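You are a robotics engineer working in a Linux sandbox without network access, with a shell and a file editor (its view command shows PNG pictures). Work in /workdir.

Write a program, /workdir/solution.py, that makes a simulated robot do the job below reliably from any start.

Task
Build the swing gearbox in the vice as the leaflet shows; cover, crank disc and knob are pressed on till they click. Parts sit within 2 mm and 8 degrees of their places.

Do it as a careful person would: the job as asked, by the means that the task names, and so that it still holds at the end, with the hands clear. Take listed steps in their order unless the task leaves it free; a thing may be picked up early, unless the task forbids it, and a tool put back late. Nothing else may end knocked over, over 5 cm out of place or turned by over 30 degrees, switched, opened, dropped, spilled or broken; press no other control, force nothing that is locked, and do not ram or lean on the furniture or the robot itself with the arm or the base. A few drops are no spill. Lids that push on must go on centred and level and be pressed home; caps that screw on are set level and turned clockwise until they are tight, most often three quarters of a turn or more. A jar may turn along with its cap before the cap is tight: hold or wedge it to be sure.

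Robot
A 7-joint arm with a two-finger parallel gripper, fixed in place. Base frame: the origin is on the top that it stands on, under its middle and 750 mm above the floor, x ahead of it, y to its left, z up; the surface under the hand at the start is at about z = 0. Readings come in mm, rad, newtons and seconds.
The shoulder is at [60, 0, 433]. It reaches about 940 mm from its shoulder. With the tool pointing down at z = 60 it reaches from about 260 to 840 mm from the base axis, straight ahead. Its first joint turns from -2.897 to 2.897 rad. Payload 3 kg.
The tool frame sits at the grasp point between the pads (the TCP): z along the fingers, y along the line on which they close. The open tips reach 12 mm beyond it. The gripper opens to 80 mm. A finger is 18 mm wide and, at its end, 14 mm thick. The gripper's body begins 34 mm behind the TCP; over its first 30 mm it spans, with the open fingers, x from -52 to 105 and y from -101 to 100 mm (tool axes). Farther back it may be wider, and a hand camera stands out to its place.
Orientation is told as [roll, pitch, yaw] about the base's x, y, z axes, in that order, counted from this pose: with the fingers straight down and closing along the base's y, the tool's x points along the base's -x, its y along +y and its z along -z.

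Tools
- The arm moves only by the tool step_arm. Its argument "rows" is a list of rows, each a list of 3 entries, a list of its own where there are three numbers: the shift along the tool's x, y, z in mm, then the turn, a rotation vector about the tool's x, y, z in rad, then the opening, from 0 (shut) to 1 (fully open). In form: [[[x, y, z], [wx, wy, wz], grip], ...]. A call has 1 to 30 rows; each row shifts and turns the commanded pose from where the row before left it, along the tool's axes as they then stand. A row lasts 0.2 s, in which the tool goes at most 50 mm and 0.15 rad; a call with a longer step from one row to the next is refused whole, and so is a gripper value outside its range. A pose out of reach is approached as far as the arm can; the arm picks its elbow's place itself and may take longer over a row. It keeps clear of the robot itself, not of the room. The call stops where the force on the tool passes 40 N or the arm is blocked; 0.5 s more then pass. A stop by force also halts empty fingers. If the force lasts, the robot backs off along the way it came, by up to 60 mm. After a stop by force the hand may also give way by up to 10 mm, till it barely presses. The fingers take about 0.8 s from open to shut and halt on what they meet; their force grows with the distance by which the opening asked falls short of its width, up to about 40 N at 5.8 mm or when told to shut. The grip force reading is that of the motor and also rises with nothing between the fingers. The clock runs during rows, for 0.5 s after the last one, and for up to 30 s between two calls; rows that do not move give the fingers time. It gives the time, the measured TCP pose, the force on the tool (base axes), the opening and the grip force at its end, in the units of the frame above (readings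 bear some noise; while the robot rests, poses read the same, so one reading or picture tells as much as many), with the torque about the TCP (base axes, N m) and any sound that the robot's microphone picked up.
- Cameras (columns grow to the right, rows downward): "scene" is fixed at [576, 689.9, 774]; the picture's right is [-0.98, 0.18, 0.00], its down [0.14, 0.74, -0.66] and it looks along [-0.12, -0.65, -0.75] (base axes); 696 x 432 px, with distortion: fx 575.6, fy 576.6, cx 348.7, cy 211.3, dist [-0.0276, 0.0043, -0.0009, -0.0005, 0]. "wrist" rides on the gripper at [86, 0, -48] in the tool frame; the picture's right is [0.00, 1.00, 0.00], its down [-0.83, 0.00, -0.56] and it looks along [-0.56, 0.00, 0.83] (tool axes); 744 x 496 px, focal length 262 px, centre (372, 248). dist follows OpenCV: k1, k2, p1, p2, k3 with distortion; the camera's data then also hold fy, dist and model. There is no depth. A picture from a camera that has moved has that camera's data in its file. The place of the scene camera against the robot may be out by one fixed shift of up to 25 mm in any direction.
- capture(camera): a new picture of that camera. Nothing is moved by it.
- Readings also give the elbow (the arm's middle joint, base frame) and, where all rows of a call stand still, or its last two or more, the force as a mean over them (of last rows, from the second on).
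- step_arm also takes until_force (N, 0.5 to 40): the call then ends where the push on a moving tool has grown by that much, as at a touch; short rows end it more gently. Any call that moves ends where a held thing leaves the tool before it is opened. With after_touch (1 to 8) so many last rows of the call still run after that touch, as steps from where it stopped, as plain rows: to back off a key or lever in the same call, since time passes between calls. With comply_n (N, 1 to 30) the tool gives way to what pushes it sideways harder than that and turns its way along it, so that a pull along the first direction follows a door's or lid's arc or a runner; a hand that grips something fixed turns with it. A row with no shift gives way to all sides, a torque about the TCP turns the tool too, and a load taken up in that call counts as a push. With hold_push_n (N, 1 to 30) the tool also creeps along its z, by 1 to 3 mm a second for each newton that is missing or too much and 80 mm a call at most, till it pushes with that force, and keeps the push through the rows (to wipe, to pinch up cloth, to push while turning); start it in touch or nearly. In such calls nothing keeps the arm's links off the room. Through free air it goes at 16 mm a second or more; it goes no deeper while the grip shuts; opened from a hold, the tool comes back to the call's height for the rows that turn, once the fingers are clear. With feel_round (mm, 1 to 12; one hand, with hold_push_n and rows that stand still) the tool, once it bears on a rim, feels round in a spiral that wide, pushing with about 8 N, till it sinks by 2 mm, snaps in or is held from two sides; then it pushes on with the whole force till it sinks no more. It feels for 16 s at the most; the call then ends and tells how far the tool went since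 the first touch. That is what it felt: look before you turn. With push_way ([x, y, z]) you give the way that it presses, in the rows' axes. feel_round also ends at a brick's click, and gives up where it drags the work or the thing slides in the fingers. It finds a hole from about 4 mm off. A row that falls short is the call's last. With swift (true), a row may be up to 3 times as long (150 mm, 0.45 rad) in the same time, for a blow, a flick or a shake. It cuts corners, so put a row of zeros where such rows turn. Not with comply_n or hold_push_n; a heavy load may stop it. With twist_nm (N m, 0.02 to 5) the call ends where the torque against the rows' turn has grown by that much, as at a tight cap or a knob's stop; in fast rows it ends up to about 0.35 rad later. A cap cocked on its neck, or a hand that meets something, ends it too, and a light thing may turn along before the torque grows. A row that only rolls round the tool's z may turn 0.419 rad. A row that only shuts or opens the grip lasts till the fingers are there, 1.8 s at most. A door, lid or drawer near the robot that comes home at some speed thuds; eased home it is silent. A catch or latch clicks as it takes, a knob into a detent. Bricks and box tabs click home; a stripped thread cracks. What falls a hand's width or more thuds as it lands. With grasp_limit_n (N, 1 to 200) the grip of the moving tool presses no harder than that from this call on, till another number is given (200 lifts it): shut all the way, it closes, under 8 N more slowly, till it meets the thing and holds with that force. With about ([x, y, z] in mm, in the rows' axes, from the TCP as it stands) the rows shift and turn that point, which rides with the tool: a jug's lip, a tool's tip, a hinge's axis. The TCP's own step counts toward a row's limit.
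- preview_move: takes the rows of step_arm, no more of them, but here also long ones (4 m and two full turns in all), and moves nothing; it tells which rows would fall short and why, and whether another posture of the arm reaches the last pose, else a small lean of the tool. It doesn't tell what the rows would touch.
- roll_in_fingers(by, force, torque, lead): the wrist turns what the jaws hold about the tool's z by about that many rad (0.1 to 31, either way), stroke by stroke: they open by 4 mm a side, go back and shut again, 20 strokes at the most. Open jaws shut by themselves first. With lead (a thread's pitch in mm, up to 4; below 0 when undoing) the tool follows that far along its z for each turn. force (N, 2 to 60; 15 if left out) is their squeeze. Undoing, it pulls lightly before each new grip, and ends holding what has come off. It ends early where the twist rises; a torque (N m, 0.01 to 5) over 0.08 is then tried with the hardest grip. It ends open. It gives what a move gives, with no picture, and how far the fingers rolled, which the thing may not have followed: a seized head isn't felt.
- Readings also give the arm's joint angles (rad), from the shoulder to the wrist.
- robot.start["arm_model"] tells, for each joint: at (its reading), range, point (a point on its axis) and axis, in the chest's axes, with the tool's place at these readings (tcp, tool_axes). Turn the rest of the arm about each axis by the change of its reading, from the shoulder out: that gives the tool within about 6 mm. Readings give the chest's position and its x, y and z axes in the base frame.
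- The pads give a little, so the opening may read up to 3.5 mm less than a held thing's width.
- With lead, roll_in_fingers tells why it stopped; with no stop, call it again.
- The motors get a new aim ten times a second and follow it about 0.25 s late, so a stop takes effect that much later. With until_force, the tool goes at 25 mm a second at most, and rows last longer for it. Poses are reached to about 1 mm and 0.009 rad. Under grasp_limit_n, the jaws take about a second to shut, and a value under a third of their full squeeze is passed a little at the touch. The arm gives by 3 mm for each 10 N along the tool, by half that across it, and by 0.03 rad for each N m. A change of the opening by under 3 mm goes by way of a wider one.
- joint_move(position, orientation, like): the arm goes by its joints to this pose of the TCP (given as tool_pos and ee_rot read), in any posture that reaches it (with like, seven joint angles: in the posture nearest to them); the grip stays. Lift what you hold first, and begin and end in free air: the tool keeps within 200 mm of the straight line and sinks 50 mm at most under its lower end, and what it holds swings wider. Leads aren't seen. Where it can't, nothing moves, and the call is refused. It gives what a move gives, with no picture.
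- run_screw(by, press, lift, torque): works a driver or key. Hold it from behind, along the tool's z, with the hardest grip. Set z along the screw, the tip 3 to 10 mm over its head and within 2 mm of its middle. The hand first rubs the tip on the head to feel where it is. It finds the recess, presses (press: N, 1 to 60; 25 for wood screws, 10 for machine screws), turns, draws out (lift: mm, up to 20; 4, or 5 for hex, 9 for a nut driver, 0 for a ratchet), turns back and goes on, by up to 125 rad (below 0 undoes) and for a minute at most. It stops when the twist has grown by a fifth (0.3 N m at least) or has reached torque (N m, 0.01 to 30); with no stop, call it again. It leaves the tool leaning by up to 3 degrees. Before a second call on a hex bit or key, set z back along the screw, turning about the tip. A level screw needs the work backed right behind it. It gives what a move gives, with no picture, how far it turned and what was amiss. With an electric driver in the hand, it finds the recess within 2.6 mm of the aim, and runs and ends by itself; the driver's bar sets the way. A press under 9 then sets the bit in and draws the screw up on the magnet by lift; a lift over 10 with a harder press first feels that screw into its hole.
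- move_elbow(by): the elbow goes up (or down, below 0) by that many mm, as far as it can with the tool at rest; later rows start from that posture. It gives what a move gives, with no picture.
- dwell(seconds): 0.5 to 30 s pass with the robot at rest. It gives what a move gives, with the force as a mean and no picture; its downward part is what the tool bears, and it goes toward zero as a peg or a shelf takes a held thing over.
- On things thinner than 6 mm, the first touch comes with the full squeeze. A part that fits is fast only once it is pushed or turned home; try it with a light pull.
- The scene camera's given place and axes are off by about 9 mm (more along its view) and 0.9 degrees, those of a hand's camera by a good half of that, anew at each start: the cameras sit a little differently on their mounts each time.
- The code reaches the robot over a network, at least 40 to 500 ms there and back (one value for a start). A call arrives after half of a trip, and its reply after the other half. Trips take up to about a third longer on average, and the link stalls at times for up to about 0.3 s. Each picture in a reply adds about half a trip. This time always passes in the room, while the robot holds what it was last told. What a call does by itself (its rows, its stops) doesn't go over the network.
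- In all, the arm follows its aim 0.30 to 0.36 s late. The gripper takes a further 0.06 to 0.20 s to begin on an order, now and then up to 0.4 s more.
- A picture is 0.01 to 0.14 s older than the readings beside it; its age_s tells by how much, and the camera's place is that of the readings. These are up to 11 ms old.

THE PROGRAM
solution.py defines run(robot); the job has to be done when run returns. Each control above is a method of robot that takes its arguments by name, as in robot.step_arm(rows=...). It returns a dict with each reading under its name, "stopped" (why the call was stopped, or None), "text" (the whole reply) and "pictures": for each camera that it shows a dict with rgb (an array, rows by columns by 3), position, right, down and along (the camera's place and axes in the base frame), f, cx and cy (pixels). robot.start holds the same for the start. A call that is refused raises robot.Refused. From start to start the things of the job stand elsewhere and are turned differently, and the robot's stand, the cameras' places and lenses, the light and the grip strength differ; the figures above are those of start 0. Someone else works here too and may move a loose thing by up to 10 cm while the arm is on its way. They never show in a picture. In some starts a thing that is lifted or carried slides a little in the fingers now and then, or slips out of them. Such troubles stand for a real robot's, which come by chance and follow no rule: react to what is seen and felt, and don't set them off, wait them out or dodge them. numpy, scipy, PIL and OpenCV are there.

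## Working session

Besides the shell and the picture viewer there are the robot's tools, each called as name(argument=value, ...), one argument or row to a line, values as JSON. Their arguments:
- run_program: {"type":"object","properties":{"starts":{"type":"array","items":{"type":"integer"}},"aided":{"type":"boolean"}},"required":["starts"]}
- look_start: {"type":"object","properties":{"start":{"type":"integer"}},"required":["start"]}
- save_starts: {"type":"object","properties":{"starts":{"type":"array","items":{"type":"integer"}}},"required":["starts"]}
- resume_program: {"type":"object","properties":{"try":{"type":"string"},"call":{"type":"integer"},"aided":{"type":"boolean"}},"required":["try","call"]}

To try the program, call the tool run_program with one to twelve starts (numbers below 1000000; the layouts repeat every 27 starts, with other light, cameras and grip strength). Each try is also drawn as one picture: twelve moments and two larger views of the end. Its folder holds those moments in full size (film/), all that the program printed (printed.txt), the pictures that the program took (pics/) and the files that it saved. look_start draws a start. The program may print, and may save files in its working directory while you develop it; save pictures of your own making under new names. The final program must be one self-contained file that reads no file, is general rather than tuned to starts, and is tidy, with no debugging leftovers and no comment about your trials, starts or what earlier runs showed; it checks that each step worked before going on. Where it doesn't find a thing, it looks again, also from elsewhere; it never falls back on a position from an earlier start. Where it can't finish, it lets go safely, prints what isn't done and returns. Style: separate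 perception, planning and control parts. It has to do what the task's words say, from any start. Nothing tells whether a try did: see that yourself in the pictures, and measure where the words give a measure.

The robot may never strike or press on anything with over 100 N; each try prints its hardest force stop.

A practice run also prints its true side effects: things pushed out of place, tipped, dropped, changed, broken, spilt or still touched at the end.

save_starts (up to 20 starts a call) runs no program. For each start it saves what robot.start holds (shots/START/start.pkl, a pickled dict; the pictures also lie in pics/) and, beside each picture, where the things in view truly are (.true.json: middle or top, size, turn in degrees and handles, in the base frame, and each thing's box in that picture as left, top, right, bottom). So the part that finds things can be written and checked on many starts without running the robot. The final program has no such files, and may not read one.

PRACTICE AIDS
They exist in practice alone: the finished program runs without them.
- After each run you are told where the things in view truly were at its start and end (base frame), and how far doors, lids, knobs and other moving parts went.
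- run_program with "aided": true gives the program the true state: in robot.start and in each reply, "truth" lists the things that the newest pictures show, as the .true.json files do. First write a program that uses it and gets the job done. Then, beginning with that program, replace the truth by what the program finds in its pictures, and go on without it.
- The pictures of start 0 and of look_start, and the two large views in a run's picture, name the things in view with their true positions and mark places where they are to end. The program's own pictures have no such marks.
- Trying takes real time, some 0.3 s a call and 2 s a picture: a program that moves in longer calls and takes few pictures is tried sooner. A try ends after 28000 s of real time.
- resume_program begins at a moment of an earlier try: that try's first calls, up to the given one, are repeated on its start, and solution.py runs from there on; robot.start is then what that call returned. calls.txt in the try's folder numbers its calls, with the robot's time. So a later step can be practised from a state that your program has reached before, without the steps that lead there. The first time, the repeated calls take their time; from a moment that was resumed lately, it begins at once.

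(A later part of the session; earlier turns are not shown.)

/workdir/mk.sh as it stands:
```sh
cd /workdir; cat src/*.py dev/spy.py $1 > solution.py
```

run_program(
  starts=[39,40,41,42,43,44,45,46],
  aided=true,
)

```text
start 39: the program ran to its end; ended at 636 s after 363 calls; force stops 0; side effects: none; picture: runs/038_start39/film.png
truly, at the start (base frame, mm): thrust washer middle [335.0, 210.0, 20.0], turned 0.0 degrees; crank gear middle [468.0, 112.0, 21.0], turned 116.0 degrees; clutch shaft middle [335.0, 270.0, 42.0], turned 0.0 degrees; worm wheel middle [275.0, 285.0, 20.0], turned 0.0 degrees; clutch spring middle [335.0, 325.0, 20.0], turned 0.0 degrees; gearbox cover middle [595.0, 305.0, 21.0], turned 0.0 degrees; crank disc middle [570.0, 114.0, 8.0], turned 82.0 degrees; pull knob middle [485.0, 379.0, 11.0], turned 142.0 degrees; gearbox housing middle [458.0, 265.0, 35.0], turned 0.0 degrees; gearbox tray middle [450.0, 265.0, 11.0], turned 0.0 degrees
truly, at the end (base frame, mm): crank gear middle [461.0, 265.0, 56.0], turned 136.0 degrees; clutch shaft middle [384.0, 267.0, 36.0], turned -16.0 degrees; worm wheel middle [275.0, 285.0, 20.0], turned 0.0 degrees; clutch spring middle [335.0, 325.0, 20.0], turned 0.0 degrees; gearbox cover middle [595.0, 305.0, 21.0], turned 0.0 degrees; crank disc middle [570.0, 114.0, 8.0], turned 82.0 degrees; pull knob middle [485.0, 379.0, 11.0], turned 142.0 degrees; gearbox housing middle [458.0, 265.0, 35.0], turned 0.0 degrees; gearbox tray middle [450.0, 265.0, 11.0], turned 0.0 degrees
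thrust washer: DROP.
clutch shaft: DROP.
clutch shaft: it is nowhere to be seen.
clutch shaft: it is nowhere to be seen.
clutch shaft: it is nowhere to be seen.
clutch shaft: it is nowhere to be seen.
Giving up: it is nowhere to be seen.
Not fitted: clutch shaft, worm wheel, clutch spring, gearbox cover, crank disc, pull knob.

start 40: the program ran to its end; ended at 796 s after 428 calls; force stops 0; side effects: none; picture: runs/038_start40/film.png
truly, at the start (base frame, mm): thrust washer middle [335.0, 210.0, 20.0], turned 0.0 degrees; crank gear middle [378.0, 198.0, 29.0], turned 1.0 degrees; clutch shaft middle [335.0, 270.0, 42.0], turned 0.0 degrees; worm wheel middle [275.0, 285.0, 20.0], turned 0.0 degrees; clutch spring middle [335.0, 325.0, 20.0], turned 0.0 degrees; gearbox cover middle [595.0, 305.0, 21.0], turned 0.0 degrees; crank disc middle [517.0, 352.0, 19.0], turned 144.0 degrees; pull knob middle [465.0, 189.0, 19.0], turned 32.0 degrees; gearbox leaflet middle [509.0, 555.0, 133.0], turned 2.0 degrees; gearbox housing middle [458.0, 265.0, 35.0], turned 0.0 degrees; gearbox tray middle [450.0, 265.0, 11.0], turned 0.0 degrees
truly, at the end (base frame, mm): thrust washer middle [461.0, 265.0, 34.0], turned -113.0 degrees; crank gear middle [438.0, 268.0, 58.0], turned 0.0 degrees; clutch shaft middle [335.0, 270.0, 42.0], turned 0.0 degrees; worm wheel middle [275.0, 285.0, 20.0], turned 0.0 degrees; clutch spring middle [335.0, 325.0, 20.0], turned 0.0 degrees; pull knob middle [465.0, 189.0, 19.0], turned 32.0 degrees; gearbox housing middle [458.0, 265.0, 35.0], turned 0.0 degrees; gearbox tray middle [450.0, 265.0, 11.0], turned 0.0 degrees
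thrust washer: DROP.
crank gear: DROP.
crank gear: it is nowhere to be seen.
crank gear: it is nowhere to be seen.
crank gear: it is nowhere to be seen.
crank gear: it is nowhere to be seen.
Giving up: it is nowhere to be seen.
Not fitted: crank gear, clutch shaft, worm wheel, clutch spring, gearbox cover, crank disc, pull knob.

start 41: the program ran to its end; ended at 503 s after 305 calls; force stops 0; side effects: none; picture: runs/038_start41/film.png
truly, at the start (base frame, mm): thrust washer middle [335.0, 210.0, 20.0], turned 0.0 degrees; crank gear middle [486.0, 144.0, 21.0], turned -61.0 degrees; clutch shaft middle [335.0, 270.0, 42.0], turned 0.0 degrees; worm wheel middle [275.0, 285.0, 20.0], turned 0.0 degrees; clutch spring middle [335.0, 325.0, 20.0], turned 0.0 degrees; gearbox cover middle [595.0, 305.0, 21.0], turned 0.0 degrees; crank disc middle [556.0, 121.0, 8.0], turned 176.0 degrees; pull knob middle [437.0, 362.0, 24.0], turned -91.0 degrees; gearbox housing middle [458.0, 265.0, 35.0], turned 0.0 degrees; gearbox tray middle [450.0, 265.0, 11.0], turned 0.0 degrees; gearbox leaflet middle [559.0, 545.0, 133.0], turned -7.0 degrees
truly, at the end (base frame, mm): crank gear middle [437.0, 15.0, 21.0], turned 165.0 degrees; clutch shaft middle [335.0, 270.0, 42.0], turned 0.0 degrees; worm wheel middle [275.0, 285.0, 20.0], turned 0.0 degrees; clutch spring middle [335.0, 325.0, 20.0], turned 0.0 degrees; gearbox cover middle [595.0, 305.0, 21.0], turned 0.0 degrees; crank disc middle [556.0, 121.0, 8.0], turned 176.0 degrees; pull knob middle [437.0, 362.0, 24.0], turned -91.0 degrees; gearbox housing middle [458.0, 265.0, 35.0], turned 0.0 degrees; gearbox tray middle [450.0, 265.0, 11.0], turned 0.0 degrees
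crank gear: DROP.
crank gear: it is nowhere to be seen.
crank gear: it is nowhere to be seen.
crank gear: the held thing left the tool.
crank gear: the held thing left the tool.
Giving up: the held thing left the tool.
Not fitted: crank gear, clutch shaft, worm wheel, clutch spring, gearbox cover, crank disc, pull knob.

start 42: the program ran to its end; ended at 765 s after 501 calls; force stops 0; side effects: none; picture: runs/038_start42/film.png
truly, at the start (base frame, mm): thrust washer middle [513.0, 216.0, 20.0], turned -135.0 degrees; crank gear middle [556.0, 66.0, 31.0], turned -103.0 degrees; clutch shaft middle [555.0, 173.0, 42.0], turned -135.0 degrees; worm wheel middle [608.0, 205.0, 20.0], turned -135.0 degrees; clutch spring middle [594.0, 134.0, 20.0], turned -135.0 degrees; gearbox cover middle [396.0, -35.0, 21.0], turned -135.0 degrees; crank disc middle [652.0, 174.0, 16.0], turned -112.0 degrees; pull knob middle [349.0, 31.0, 19.0], turned 136.0 degrees; gearbox housing middle [465.0, 90.0, 35.0], turned -135.0 degrees; gearbox tray middle [470.0, 95.0, 11.0], turned -135.0 degrees; gearbox leaflet middle [695.0, -117.0, 133.0], turned -136.0 degrees
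truly, at the end (base frame, mm): clutch shaft middle [479.0, 104.0, 60.0], turned -145.0 degrees; gearbox cover middle [469.0, 95.0, 67.0], turned -135.0 degrees; crank disc middle [462.0, 87.0, 76.0], turned -134.0 degrees; pull knob middle [479.0, 104.0, 90.0], turned -148.0 degrees; gearbox housing middle [464.0, 89.0, 35.0], turned -135.0 degrees; gearbox tray middle [470.0, 95.0, 11.0], turned -135.0 degrees
thrust washer: DROP.
worm wheel: DROP.
clutch spring: DROP.
pull knob: DROP.
The gearbox is built.

start 43: the program ran to its end; ended at 1067 s after 614 calls; force stops 0; side effects: none; picture: runs/038_start43/film.png
truly, at the start (base frame, mm): thrust washer middle [385.0, -88.0, 20.0], turned -45.0 degrees; crank gear middle [555.0, 6.0, 21.0], turned -19.0 degrees; clutch shaft middle [428.0, -46.0, 42.0], turned -45.0 degrees; worm wheel middle [396.0, 7.0, 20.0], turned -45.0 degrees; clutch spring middle [467.0, -7.0, 20.0], turned -45.0 degrees; gearbox cover middle [636.0, -205.0, 21.0], turned -45.0 degrees; crank disc middle [504.0, -254.0, 19.0], turned -57.0 degrees; pull knob middle [436.0, -158.0, 19.0], turned 10.0 degrees; gearbox leaflet middle [729.0, 63.0, 133.0], turned -42.0 degrees; gearbox housing middle [511.0, -136.0, 35.0], turned -45.0 degrees; gearbox tray middle [506.0, -131.0, 11.0], turned -45.0 degrees
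truly, at the end (base frame, mm): gearbox cover middle [506.0, -131.0, 67.0], turned -45.0 degrees; crank disc middle [513.0, -139.0, 76.0], turned -44.0 degrees; pull knob middle [497.0, -122.0, 90.0], turned -68.0 degrees; gearbox housing middle [511.0, -136.0, 35.0], turned -45.0 degrees; gearbox tray middle [506.0, -131.0, 11.0], turned -45.0 degrees
clutch shaft: DROP.
clutch spring: DROP.
gearbox cover: DROP.
pull knob: DROP.
pull knob: the held thing left the tool.
The gearbox is built.

start 44: the program ran to its end; ended at 229 s after 128 calls; force stops 0; side effects: none; picture: runs/038_start44/film.png
truly, at the start (base frame, mm): thrust washer middle [335.0, 210.0, 20.0], turned 0.0 degrees; crank gear middle [476.0, 340.0, 31.0], turned 133.0 degrees; clutch shaft middle [335.0, 270.0, 42.0], turned 0.0 degrees; worm wheel middle [275.0, 285.0, 20.0], turned 0.0 degrees; clutch spring middle [335.0, 325.0, 20.0], turned 0.0 degrees; gearbox cover middle [595.0, 305.0, 21.0], turned 0.0 degrees; crank disc middle [328.0, 396.0, 8.0], turned 148.0 degrees; pull knob middle [495.0, 152.0, 11.0], turned -33.0 degrees
truly, at the end (base frame, mm): thrust washer middle [426.0, 263.0, 34.0], turned 104.0 degrees; crank gear middle [476.0, 340.0, 31.0], turned 133.0 degrees; clutch shaft middle [335.0, 270.0, 42.0], turned 0.0 degrees; worm wheel middle [275.0, 285.0, 20.0], turned 0.0 degrees; clutch spring middle [335.0, 325.0, 20.0], turned 0.0 degrees; gearbox cover middle [595.0, 305.0, 21.0], turned 0.0 degrees; crank disc middle [328.0, 396.0, 8.0], turned 148.0 degrees; pull knob middle [495.0, 152.0, 11.0], turned -33.0 degrees; gearbox housing middle [458.0, 265.0, 35.0], turned 0.0 degrees; gearbox tray middle [450.0, 265.0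, 11.0], turned 0.0 degrees
thrust washer: DROP.
thrust washer: the held thing left the tool.
thrust washer: the fingers cannot get at it.
thrust washer: the fingers cannot get at it.
thrust washer: the fingers cannot get at it.
Giving up: the fingers cannot get at it.
Not fitted: thrust washer, crank gear, clutch shaft, worm wheel, clutch spring, gearbox cover, crank disc, pull knob.

start 45: the program ran to its end; ended at 538 s after 315 calls; force stops 0; side effects: none; picture: runs/038_start45/film.png
truly, at the start (base frame, mm): thrust washer middle [335.0, 210.0, 20.0], turned 0.0 degrees; crank gear middle [430.0, 386.0, 26.0], turned -172.0 degrees; clutch shaft middle [335.0, 270.0, 42.0], turned 0.0 degrees; worm wheel middle [275.0, 285.0, 20.0], turned 0.0 degrees; clutch spring middle [335.0, 325.0, 20.0], turned 0.0 degrees; gearbox cover middle [595.0, 305.0, 21.0], turned 0.0 degrees; crank disc middle [665.0, 322.0, 21.0], turned -177.0 degrees; pull knob middle [388.0, 203.0, 19.0], turned -116.0 degrees; gearbox housing middle [458.0, 265.0, 35.0], turned 0.0 degrees; gearbox leaflet middle [508.0, 567.0, 133.0], turned -4.0 degrees; gearbox tray middle [450.0, 265.0, 11.0], turned 0.0 degrees; fan head tray middle [370.0, 510.0, 645.0], turned 0.0 degrees; fan vane middle [510.0, 392.0, 655.0], turned 90.0 degrees; spinner nut middle [525.0, 472.0, 649.0], turned 0.0 degrees
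truly, at the end (base frame, mm): crank gear middle [462.0, 265.0, 56.0], turned 174.0 degrees; clutch shaft middle [379.0, 267.0, 36.0], turned 0.0 degrees; worm wheel middle [275.0, 285.0, 20.0], turned 0.0 degrees; clutch spring middle [335.0, 325.0, 20.0], turned 0.0 degrees; gearbox cover middle [595.0, 305.0, 21.0], turned 0.0 degrees; crank disc middle [665.0, 322.0, 21.0], turned -177.0 degrees; pull knob middle [388.0, 203.0, 19.0], turned -116.0 degrees; gearbox housing middle [458.0, 265.0, 35.0], turned 0.0 degrees; gearbox tray middle [450.0, 265.0, 11.0], turned 0.0 degrees
clutch shaft: DROP.
clutch shaft: it is nowhere to be seen.
clutch shaft: it is nowhere to be seen.
clutch shaft: it is nowhere to be seen.
clutch shaft: it is nowhere to be seen.
Giving up: it is nowhere to be seen.
Not fitted: clutch shaft, worm wheel, clutch spring, gearbox cover, crank disc, pull knob.

start 46: the program ran to its end; ended at 1030 s after 513 calls; force stops 0; side effects: none; picture: runs/038_start46/film.png
truly, at the start (base frame, mm): thrust washer middle [335.0, 210.0, 20.0], turned 0.0 degrees; crank gear middle [443.0, 112.0, 21.0], turned -88.0 degrees; clutch shaft middle [335.0, 270.0, 42.0], turned 0.0 degrees; worm wheel middle [275.0, 285.0, 20.0], turned 0.0 degrees; clutch spring middle [335.0, 325.0, 20.0], turned 0.0 degrees; gearbox cover middle [595.0, 305.0, 21.0], turned 0.0 degrees; crank disc middle [690.0, 288.0, 8.0], turned 20.0 degrees; pull knob middle [419.0, 388.0, 11.0], turned -149.0 degrees; gearbox housing middle [458.0, 265.0, 35.0], turned 0.0 degrees; gearbox tray middle [450.0, 265.0, 11.0], turned 0.0 degrees; gearbox leaflet middle [432.0, 561.0, 133.0], turned 4.0 degrees
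truly, at the end (base frame, mm): crank gear middle [461.0, 264.0, 56.0], turned -72.0 degrees; clutch shaft middle [437.0, 265.0, 60.0], turned -10.0 degrees; worm wheel middle [437.0, 265.0, 46.0], turned 94.0 degrees; clutch spring middle [437.0, 265.0, 56.0], turned -59.0 degrees; gearbox cover middle [494.0, 308.0, 32.0], turned -12.0 degrees; crank disc middle [690.0, 288.0, 8.0], turned 20.0 degrees; pull knob middle [419.0, 388.0, 11.0], turned -149.0 degrees; gearbox housing middle [458.0, 265.0, 35.0], turned 0.0 degrees; gearbox tray middle [450.0, 265.0, 11.0], turned 0.0 degrees
thrust washer: the held thing left the tool.
crank gear: DROP.
worm wheel: DROP.
gearbox cover: DROP.
gearbox cover: it is nowhere to be seen.
gearbox cover: it is nowhere to be seen.
gearbox cover: it is nowhere to be seen.
gearbox cover: it is nowhere to be seen.
Giving up: it is nowhere to be seen.
Not fitted: gearbox cover, crank disc, pull knob.
```

```bash
cd /workdir && sh mk.sh && wc src/*.py && ls . dev && cat src/00_geometry.py src/10_models.py
```

```text
  224  1081  9042 src/00_geometry.py
  190  1257  9217 src/10_models.py
  256  1408 12405 src/20_views.py
  210  1363 11158 src/25_parts.py
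  100   555  5129 src/27_workplace.py
  232  1439 11777 src/30_motion.py
  224  1562 11591 src/35_grasps.py
   98   416  4114 src/40_arm.py
  409  1704 17450 src/50_job.py
 1943 10785 91883 total
.:
dev
loc.sh
mk.sh
notes.txt
pics
py
runs
shots
solution.py
src
start0
two.sh
v

dev:
ba0.pkl
ba0.py
ba1.pkl
ba1.py
ba2.py
col.pkl
collect.py
crop.py
drops.py
drops2.py
e1.py
ed.py
fk.py
g.py
hand0.py
layouts.py
lib.py
mont.py
ov.py
ov1.py
ov2.py
pose_disc.pkl
pose_gear.pkl
pose_knob.pkl
resume.py
spy.py
t1.py
t_base.py
t_cal.py
t_case.py
t_col.py
t_dims.py
t_find.py
t_in.py
t_insp.py
t_loc.py
t_mc.py
t_obs.py
t_plan.py
t_pose.py
t_r.py
t_rack.py
t_ref.py
t_sag.py
t_show.py
t_slip.py
t_spot.py
t_spot2.py
t_stock.py
t_sum.py
t_tray.py
t_true.py
t_v2.py
t_vice.py
t_view.py
true.pkl
x_drag.py
xlib.py
"""Builds the swing gearbox in the vice, part by part, as the leaflet shows.

The file has six sections: geometry, models, perception, planning, control and the job.
Lengths are in mm and angles in degrees, except joint angles (rad).
A pose is a 4 x 4 matrix, in the robot's base frame unless said otherwise.
"""
import itertools
from collections import Counter
from dataclasses import dataclass, replace
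from functools import cached_property, reduce

import cv2
import numpy as np
from numpy.linalg import inv, norm
from scipy.ndimage import gaussian_filter
from scipy.optimize import least_squares
from scipy.spatial.transform import Rotation


class Setback(Exception):
    """A step did not work; the message says what was seen or felt."""


class Refusal(Setback):
    """The robot refused an order, and nothing moved."""


# ======================================================================================
# Geometry
# ======================================================================================

def shift(x=0.0, y=0.0, z=0.0):
    pose = np.eye(4)
    pose[:3, 3] = x, y, z
    return pose


def turn(x=0.0, y=0.0, z=0.0):
    """The pose that turns by this rotation vector."""
    pose = np.eye(4)
    pose[:3, :3] = cv2.Rodrigues(np.radians([x, y, z], dtype=float))[0]
    return pose


def carry(pose, points):
    return np.asarray(points) @ pose[:3, :3].T + pose[:3, 3]


def nudged(pose, frame, motion):
    """The pose after three shifts and three turns along and about the axes of a frame."""
    return frame @ shift(*motion[:3]) @ turn(*motion[3:]) @ inv(frame) @ pose


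def rotation_between(first, second):
    """The rotation vector (rad) from one pose to another, in the axes of the first."""
    return Rotation.from_matrix(first[:3, :3].T @ second[:3, :3]).as_rotvec()


def tilt_of(pose):
    return np.degrees(np.arccos(np.clip(pose[2, 2], -1, 1)))


def yaw_of(pose):
    return np.degrees(np.arctan2(-pose[0, 1], pose[1, 1]))


def wrapped(angle):
    return (angle + 180) % 360 - 180


@dataclass(frozen=True)
class Prism:
    """An upright prism with rounded corners; boxes and cylinders are special cases."""
    centre: tuple
    half: tuple
    corner: float
    colour: str
    foot_scale: float = 1.0

    @cached_property
    def rims(self):
        """Points round the bottom rim, those round the top rim, and the outward normals."""
        straight = np.array(self.half[:2]) - self.corner
        spacing = max(1.5, max(self.half[:2]) / 20)
        points, normals = [], []
        for quarter, signs in enumerate([(1, 1), (-1, 1), (-1, -1), (1, -1)]):
            start, end = straight * signs, straight * (-signs[1], signs[0])
            steps = max(5, round(self.corner)) if self.corner else 0
            for angle in np.pi / 2 * (quarter + np.arange(steps) / max(steps, 1)):
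                normals.append(np.array([np.cos(angle), np.sin(angle)]))
                points.append(start + self.corner * normals[-1])
            angle = np.pi / 2 * (quarter + 1)
            for point in np.linspace(start, end, int(np.ceil(norm(end - start) / spacing)), False):
                normals.append(np.array([np.cos(angle), np.sin(angle)]))
                points.append(point + self.corner * normals[-1])
        points, normals = (np.pad(rows, ((0, 0), (0, 1))) for rows in (points, normals))
        rise = np.array([0, 0, self.half[2]])
        return self.centre + points * self.foot_scale - rise, self.centre + points + rise, normals

    def depth(self, eye, rays, shrink=0.0):
        """How far rays run till they meet the prism, or inf. The first axis holds x, y and z."""
        half = np.float32(self.half * np.array([self.foot_scale, self.foot_scale, 1]) - shrink)
        x, y, z = (eye[i] - np.float32(self.centre[i]) for i in range(3))
        spans = [(-z / rays[2], half[2] / abs(rays[2]))]
        if self.corner == self.half[0]:
            flat = rays[0] ** 2 + rays[1] ** 2
            inside = half[0] ** 2 * flat - (x * rays[1] - y * rays[0]) ** 2
            spans.append((-(x * rays[0] + y * rays[1]) / flat,
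                          np.copysign(np.sqrt(abs(inside)), inside) / flat))
        else:
            spans += [(-x / rays[0], half[0] / abs(rays[0])), (-y / rays[1], half[1] / abs(rays[1]))]
        enters = reduce(np.maximum, (middle - reach for middle, reach in spans))
        leaves = reduce(np.minimum, (middle + reach for middle, reach in spans))
        return np.where((enters <= leaves) & (leaves > 0), enters, np.inf)


def box(xs, ys, zs, colour, corner=0.0):
    spans = np.array([xs, ys, zs], float)
    return Prism(tuple(spans.mean(1)), tuple(np.ptp(spans, axis=1) / 2), corner, colour)


def cylinder(radius, zs, colour, at=(0, 0), foot_scale=1.0):
    half = (radius, radius, (zs[1] - zs[0]) / 2)
    return Prism((*at, (zs[0] + zs[1]) / 2), half, radius, colour, foot_scale)


def spot(radius, z, colour, at=(0, 0)):
    return cylinder(radius, (z, z), colour, at)


class Shape:
    """Solid prisms, and flat marks on them. Marks at z = 0 face down, the others up.

    `outlined` limits the solids whose edges are looked for in pictures to so many first ones.
    """

    def __init__(self, solids, marks=(), outlined=None):
        self.solids, self.marks, self.outlined = list(solids), list(marks), solids[:outlined]
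        self.centres = np.array([solid.centre for solid in solids])
        self.halves = np.array([solid.half for solid in solids])
        self.corners = np.array([solid.corner for solid in solids])
        self.low = (self.centres - self.halves).min(0)
        self.high = (self.centres + self.halves).max(0)
        self.bounds = box(*zip(self.low, self.high), None)
        self.middle = np.average(self.centres, axis=0, weights=self.halves.prod(1))
        self.points = np.vstack([rim for solid in solids for rim in solid.rims[:2]])
        self.radius = norm(self.points - self.middle, axis=1).max()

    def distance(self, points, limit):
        """The signed distance of each point from the solids, up to a limit."""
        result = np.full(points.shape[:-1], float(limit))
        near = ((points > self.low - limit) & (points < self.high + limit)).all(-1)
        excess = np.abs(points[near][:, None] - self.centres) - self.halves
        flat = self._beyond(excess[..., 0] + self.corners, excess[..., 1] + self.corners)
        result[near] = self._beyond(flat - self.corners, excess[..., 2]).min(1, initial=limit)
        return result

    def render(self, eye, rays):
        """How far each ray runs to the shape, and the number of the colour that it meets."""
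        depth, colour = np.float32(np.inf), np.int8(0)
        for piece in self.solids + [mark for mark in self.marks if mark.colour]:
            own = piece.depth(eye, rays, 0.0 if piece.half[2] else -0.01)
            colour = np.where(own < depth, np.int8(PALETTE.index(piece.colour)), colour)
            depth = np.minimum(own, depth)
        return depth, colour

    @staticmethod
    def _beyond(a, b):
        return np.hypot(np.maximum(a, 0), np.maximum(b, 0)) + np.minimum(np.maximum(a, b), 0)


@dataclass(frozen=True, eq=False)
class Body:
    """A shape at a pose."""
    shape: Shape
    pose: np.ndarray

    @property
    def middle(self):
        return carry(self.pose, self.shape.middle)

    @property
    def points(self):
        return carry(self.pose, self.shape.points)

    def at(self, pose):
        return Body(self.shape, pose)


def distance_to(bodies, points, limit):
    """The signed distance of each point from the nearest body, up to a limit."""
    return np.min([body.shape.distance(carry(inv(body.pose), points), limit)
                   for body in bodies], axis=0)


def rays_in(poses, eye, rays):
    """An eye and its rays in the frame of a pose, or of each of a stack of poses."""
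    inverse = inv(poses).astype(np.float32)
    return (np.moveaxis(inverse[..., :3, :] @ np.float32([*eye, 1])[:, None], -2, 0),
            np.moveaxis(inverse[..., :3, :3] @ np.float32(rays).T, -2, 0) + np.float32(1e-12))


def render(bodies, eye, rays):
    """How far each ray runs to the first body, and the number of the colour that it meets."""
    depth, colour = np.full(len(rays), np.inf, np.float32), np.zeros(len(rays), np.uint8)
    for body in bodies:
        own_eye, own_rays = rays_in(body.pose, eye, rays)
        near = np.flatnonzero(body.shape.bounds.depth(own_eye, own_rays) < depth)
        own_depth, own_colour = body.shape.render(own_eye, own_rays[:, near])
        colour[near] = np.where(own_depth < depth[near], own_colour, colour[near])
        depth[near] = np.minimum(own_depth, depth[near])
    return depth, colour


def in_sight(points, eye, bodies):
    """Tells for each point whether the line from it to the eye passes all bodies."""
    seen = np.ones(len(points), bool)
    for body in bodies:
        lines = rays_in(body.pose, eye, points - eye)
        for solid in body.shape.solids:
            seen &= solid.depth(*lines, shrink=0.2) > 1
    return seen


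# ======================================================================================
# Models: the sizes of the workplace, the parts and the hand
# ======================================================================================

# How the parts' materials look in the shade and in full light: redness, blueness and
# brightness (see View.tones), and the spread of the first two.
MATERIALS = {
    'black': ((0.05, -0.15, 2.8, 0.11), (-0.02, 0.04, 4.6, 0.02)),
    'white': ((0.0, -0.15, 3.8, 0.08), (-0.01, 0.0, 5.45, 0.02)),
    'cream': ((0.08, -0.22, 4.0, 0.05), (0.01, -0.06, 5.4, 0.02)),
    'steel': ((0.03, -0.15, 4.0, 0.08), (0.0, -0.02, 5.3, 0.03)),
    'polished': ((0.03, -0.15, 4.0, 0.08), (0.0, -0.02, 5.3, 0.03)),
    'grey': ((-0.02, -0.07, 3.9, 0.04), (-0.03, 0.03, 5.1, 0.02)),
    'brass': ((0.22, -0.82, 3.3, 0.15), (0.24, -0.6, 5.3, 0.11)),
    'red': ((0.85, -0.35, 3.0, 0.13), (0.65, -0.2, 4.7, 0.11)),
    'yellow': ((0.3, -0.85, 4.2, 0.15), (0.1, -0.45, 5.2, 0.15)),
    'hole': ((0.0, -0.05, 2.2, 0.1), (0.0, 0.0, 3.0, 0.06)),
    'hollow': ((0.0, -0.08, 3.4, 0.06), (-0.02, -0.03, 4.6, 0.03)),
}
VIVID = ('brass', 'red', 'yellow')
FLOOR_TONES = (-0.22, -0.11, 4.5)
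VICE_BLUENESS = 0.1
PALETTE = (None, *MATERIALS, 'bore', 'wood', 'green', 'blue', 'paper')


def walls(outer, inner, zs, colour):
    """Four boxes that fill the space between two rectangles of these half sizes."""
    return [side for s in (1, -1) for side in (
        box((s * inner[0], s * outer[0]), (-inner[1], inner[1]), zs, colour),
        box((-inner[0], inner[0]), (s * inner[1], s * outer[1]), zs, colour))]


def peg(at, radius, height, pin_radius, pin_top):
    return [cylinder(radius, (8, height), 'wood', at),
            cylinder(pin_radius, (height, pin_top), 'wood', at)]


# The tray's frame lies on the table under its middle: x towards the vice's handle, y towards
# the leaflet. The vice has a frame of its own, which nearly matches the tray's.
TRAY_FLOOR = 8.0
TRAY_INSIDE = (214, 94)
TRAY = Shape(
    [box((-220, 220), (-100, 100), (0, TRAY_FLOOR - 0.1), 'wood'),
     box((-214, 214), (-94, 94), (4, TRAY_FLOOR), 'green'),
     *walls((220, 100), TRAY_INSIDE, (4, 13), 'wood'),
     *peg((-115, -55), 5, 18, 2, 21), *peg((-115, 5), 7, 14, 2, 21),
     *peg((-115, 60), 6, 14, 3, 20), *peg((-175, 20), 7, 16, 2.5, 22),
     *peg((-175, -48), 10, 14, 2.5, 22), *peg((120, -50), 7, 14, 3.5, 19),
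     *peg((175, -50), 6, 14, 2.5, 20),
     box((119, 129), (22, 58), (8, 16), 'wood'), box((161, 171), (22, 58), (8, 16), 'wood')],
    [box((-214, 214), (-94, 94), (12.7, 12.7), None)], outlined=0)
VICE = Shape(
    [box((-59.5, 59.5), (-35.7, 35.7), (10, 27.2), 'blue'),
     box((36, 52), (-30, 30), (28, 42), 'blue'), box((-52, -36), (-30, 30), (28, 42), 'blue'),
     box((52, 66), (-4, 4), (31, 39), 'steel'), box((66, 76), (-9, 9), (26, 44), 'steel'),
     box((-31, 7), (25, 40), (37, 55), 'grey'), box((-36, 36), (-25, 25), (28, 32), 'grey', 7),
     *walls((36, 25), (33, 22), (32, 62), 'grey'),
     cylinder(2.5, (32, 44), 'grey', (11, 0)), cylinder(2, (32, 39.5), 'grey', (-13, 0))],
    [box((-36.1, 36.1), (-25.1, 25.1), (61.7, 61.7), None, 8),
     box((-33, 33), (-22, 22), (61.7, 61.7), None, 5)], outlined=1)
ROOM = Shape([box((-900, 900), (-400, 440), (-100, 0), 'wood'),      # table
              box((-900, 900), (440, 600), (0, 1200), None),         # wall
              box((-900, 900), (70, 440), (612, 1200), None)])       # shelves
STAND = Shape([box((-220, 175), (-150, 250), (0, 140), 'black')])
LEAFLET = Shape([box((-210, 210), (0, 300), (-30, 0), 'paper')])
LUMP = Shape([cylinder(25, (0, 25), None)])                          # a thing that was only felt
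LEAFLET_SLOPE = 62
HEAP_HEIGHT = 60


@dataclass(frozen=True, eq=False)
class Part:
    """A part. Its frame is at the middle of its foot, with z along its bore."""
    name: str
    shape: Shape
    rack: tuple            # its place on the tray's pegs
    seat: tuple            # its place in the finished gearbox, in the vice's frame
    entries: tuple         # heights in the vice's frame at which it meets its pins or shafts
    width: float           # its width between the fingers that fit it
    tips: float            # height of the fingertips over its foot for fitting it
    let_go: float = None   # height at which it is left to slide home, if the hand can't follow
    clicks: bool = False
    keyed: bool = False    # its turn about z matters
    flat_sided: bool = False
    reversible: bool = False
    lean: float = 0.0      # lean of the hand that keeps a finger off the housing's wall
    squeeze: float = 40.0

    @property
    def hover(self):
        """The height in the vice's frame at which it is brought over its seat."""
        return max(self.entries[0] + 12, 74)

    @property
    def lowest(self):
        """The height in the vice's frame down to which the hand takes it."""
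        return self.let_go or self.seat[2]

    @cached_property
    def core(self):
        """The solids that are of its main material."""
        solids = self.shape.solids
        return Shape([solid for solid in solids if solid.colour == solids[0].colour])


WASHER = Part(
    'thrust washer',
    Shape([cylinder(7.7, (0, 3), 'brass')], [spot(3.6, 0, 'bore'), spot(3.6, 3, 'bore')]),
    rack=(-115, -55, 18), seat=(11, 0, 32), entries=(44.5,), width=16, tips=0,
    let_go=42.4, reversible=True, lean=5)
GEAR = Part(
    'crank gear',
    Shape([cylinder(18.2, (0, 6), 'cream'), cylinder(6.4, (6, 26.5), 'cream'),
           cylinder(4, (26.5, 39.6), 'steel')], [spot(2.9, 0, 'bore')]),
    rack=(-175, -48, 14), seat=(11, 0, 35), entries=(44.5,), width=8, tips=28.5)
SHAFT = Part(
    'clutch shaft',
    Shape([cylinder(5.8, (0, 10), 'black'), cylinder(3, (10, 54.6), 'polished')]),
    rack=(-115, 5, 14), seat=(-13, 0, 32), entries=(39.5,), width=6, tips=40)
WHEEL = Part(
    'worm wheel',
    Shape([cylinder(15.3, (0, 8), 'red')], [spot(3.2, 0, 'bore'), spot(3.2, 8, 'bore')]),
    rack=(-175, 20, 16), seat=(-13, 0, 42), entries=(88,), width=30, tips=1,
    let_go=63.5, reversible=True)
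SPRING = Part(
    'clutch spring',
    Shape([cylinder(5.3, (0, 10.7), 'steel')], [spot(3.9, 0, 'hollow'), spot(3.9, 10.7, 'hollow')]),
    rack=(-115, 60, 14), seat=(-13, 0, 50), entries=(88,), width=11.5, tips=3,
    let_go=61.5, reversible=True, squeeze=20)
COVER = Part(
    'gearbox cover',
    Shape([box((-36, 36), (-25, 25), (0, 5), 'grey', 8),
           box((-20, 20), (22, 25), (5, 9), 'grey'), box((-20, 20), (-25, -22), (5, 9), 'grey')],
          [spot(3.7, 5, 'bore', (-13, 0)), spot(4.9, 5, 'bore', (11, 0)),
           spot(3, 5, 'yellow', (-27, 0))]),
    rack=(145, 40, 16), seat=(0, 0, 62), entries=(88, 76), width=50, tips=1,
    clicks=True, keyed=True, flat_sided=True)
DISC = Part(
    'crank disc',
    Shape([cylinder(10.8, (0, 10.5), 'black'), cylinder(1.75, (10.5, 15.8), 'steel', (7.6, 0))],
          [spot(4.3, 0, 'hole')]),
    rack=(120, -50, 14), seat=(11, 0, 68), entries=(76,), width=22, tips=4.8,
    clicks=True, keyed=True)
KNOB = Part(
    'pull knob',
    Shape([cylinder(6.4, (0, 9), 'white'), cylinder(8.5, (9, 12), 'white', foot_scale=0.77),
           cylinder(8.5, (12, 19.8), 'white')], [spot(4, 0, 'hollow')]),
    rack=(175, -50, 14), seat=(-13, 0, 79), entries=(88,), width=17, tips=8,
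    clicks=True)
PARTS = (WASHER, GEAR, SHAFT, WHEEL, SPRING, COVER, DISC, KNOB)     # in the leaflet's order


def vice_with(parts):
    """One shape for the vice with these parts on their seats."""
    def seated(pieces, part):
        return [replace(piece, centre=tuple(np.add(piece.centre, part.seat))) for piece in pieces]

    solids = [solid for part in parts for solid in seated(part.shape.solids, part)]
    marks = seated(COVER.shape.marks, COVER) if COVER in parts else VICE.marks
    return Shape(solids + VICE.solids, marks, len(solids) + len(VICE.outlined))


# The hand, in the tool's frame, as stacks of cross-sections: (z, x from, x to, y from, y to).
# A finger's y counts from its pad.
FULL_OPENING = 80.0
TIP = 12.3
FINGER = ((TIP, -5.5, 5.5, 0, 14.2), (11.1, -7.9, 7.9, 0, 14.2), (8.5, -9, 9, 0, 14.3),
          (-5.4, -9, 9, 0, 14.8), (-5.5, -9, 9, 7, 14.8), (-22, -10, 10, 14, 25),
          (-36, -10.5, 10.5, 0, 27))
HAND = (((-34, -19, 19, -101, 101), (-120, -28, 28, -104, 104), (-155, -34, 34, -108, 108)),
        ((-59, -53, -28, -50, 50), (-100, -53, -28, -50, 50)),
        ((-62, 98, 104, -16, 16), (-77, 75, 111, -16, 16), (-86, 70, 116, -16, 16),
         (-102, 30, 95, -16, 16)))
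FINGERS_DOWN = turn(y=180)


def hand_sections(opening):
    """The corners of the cross-sections of both fingers, then those of the rest of the hand."""
    def corners(stack):
        return np.array([[(x0, y0, z), (x1, y0, z), (x1, y1, z), (x0, y1, z)]
                         for z, x0, x1, y0, y1 in stack], float)
    finger = corners(FINGER) + (0, opening / 2, 0)
    return [finger, finger * (1, -1, 1)] + [corners(stack) for stack in HAND]


def tool_turn(yaw, pitch=0.0):
    """A tool's turn. Yaw is where its camera faces; pitch swings the fingers that way."""
    return turn(z=yaw) @ turn(y=-pitch) @ FINGERS_DOWN
```

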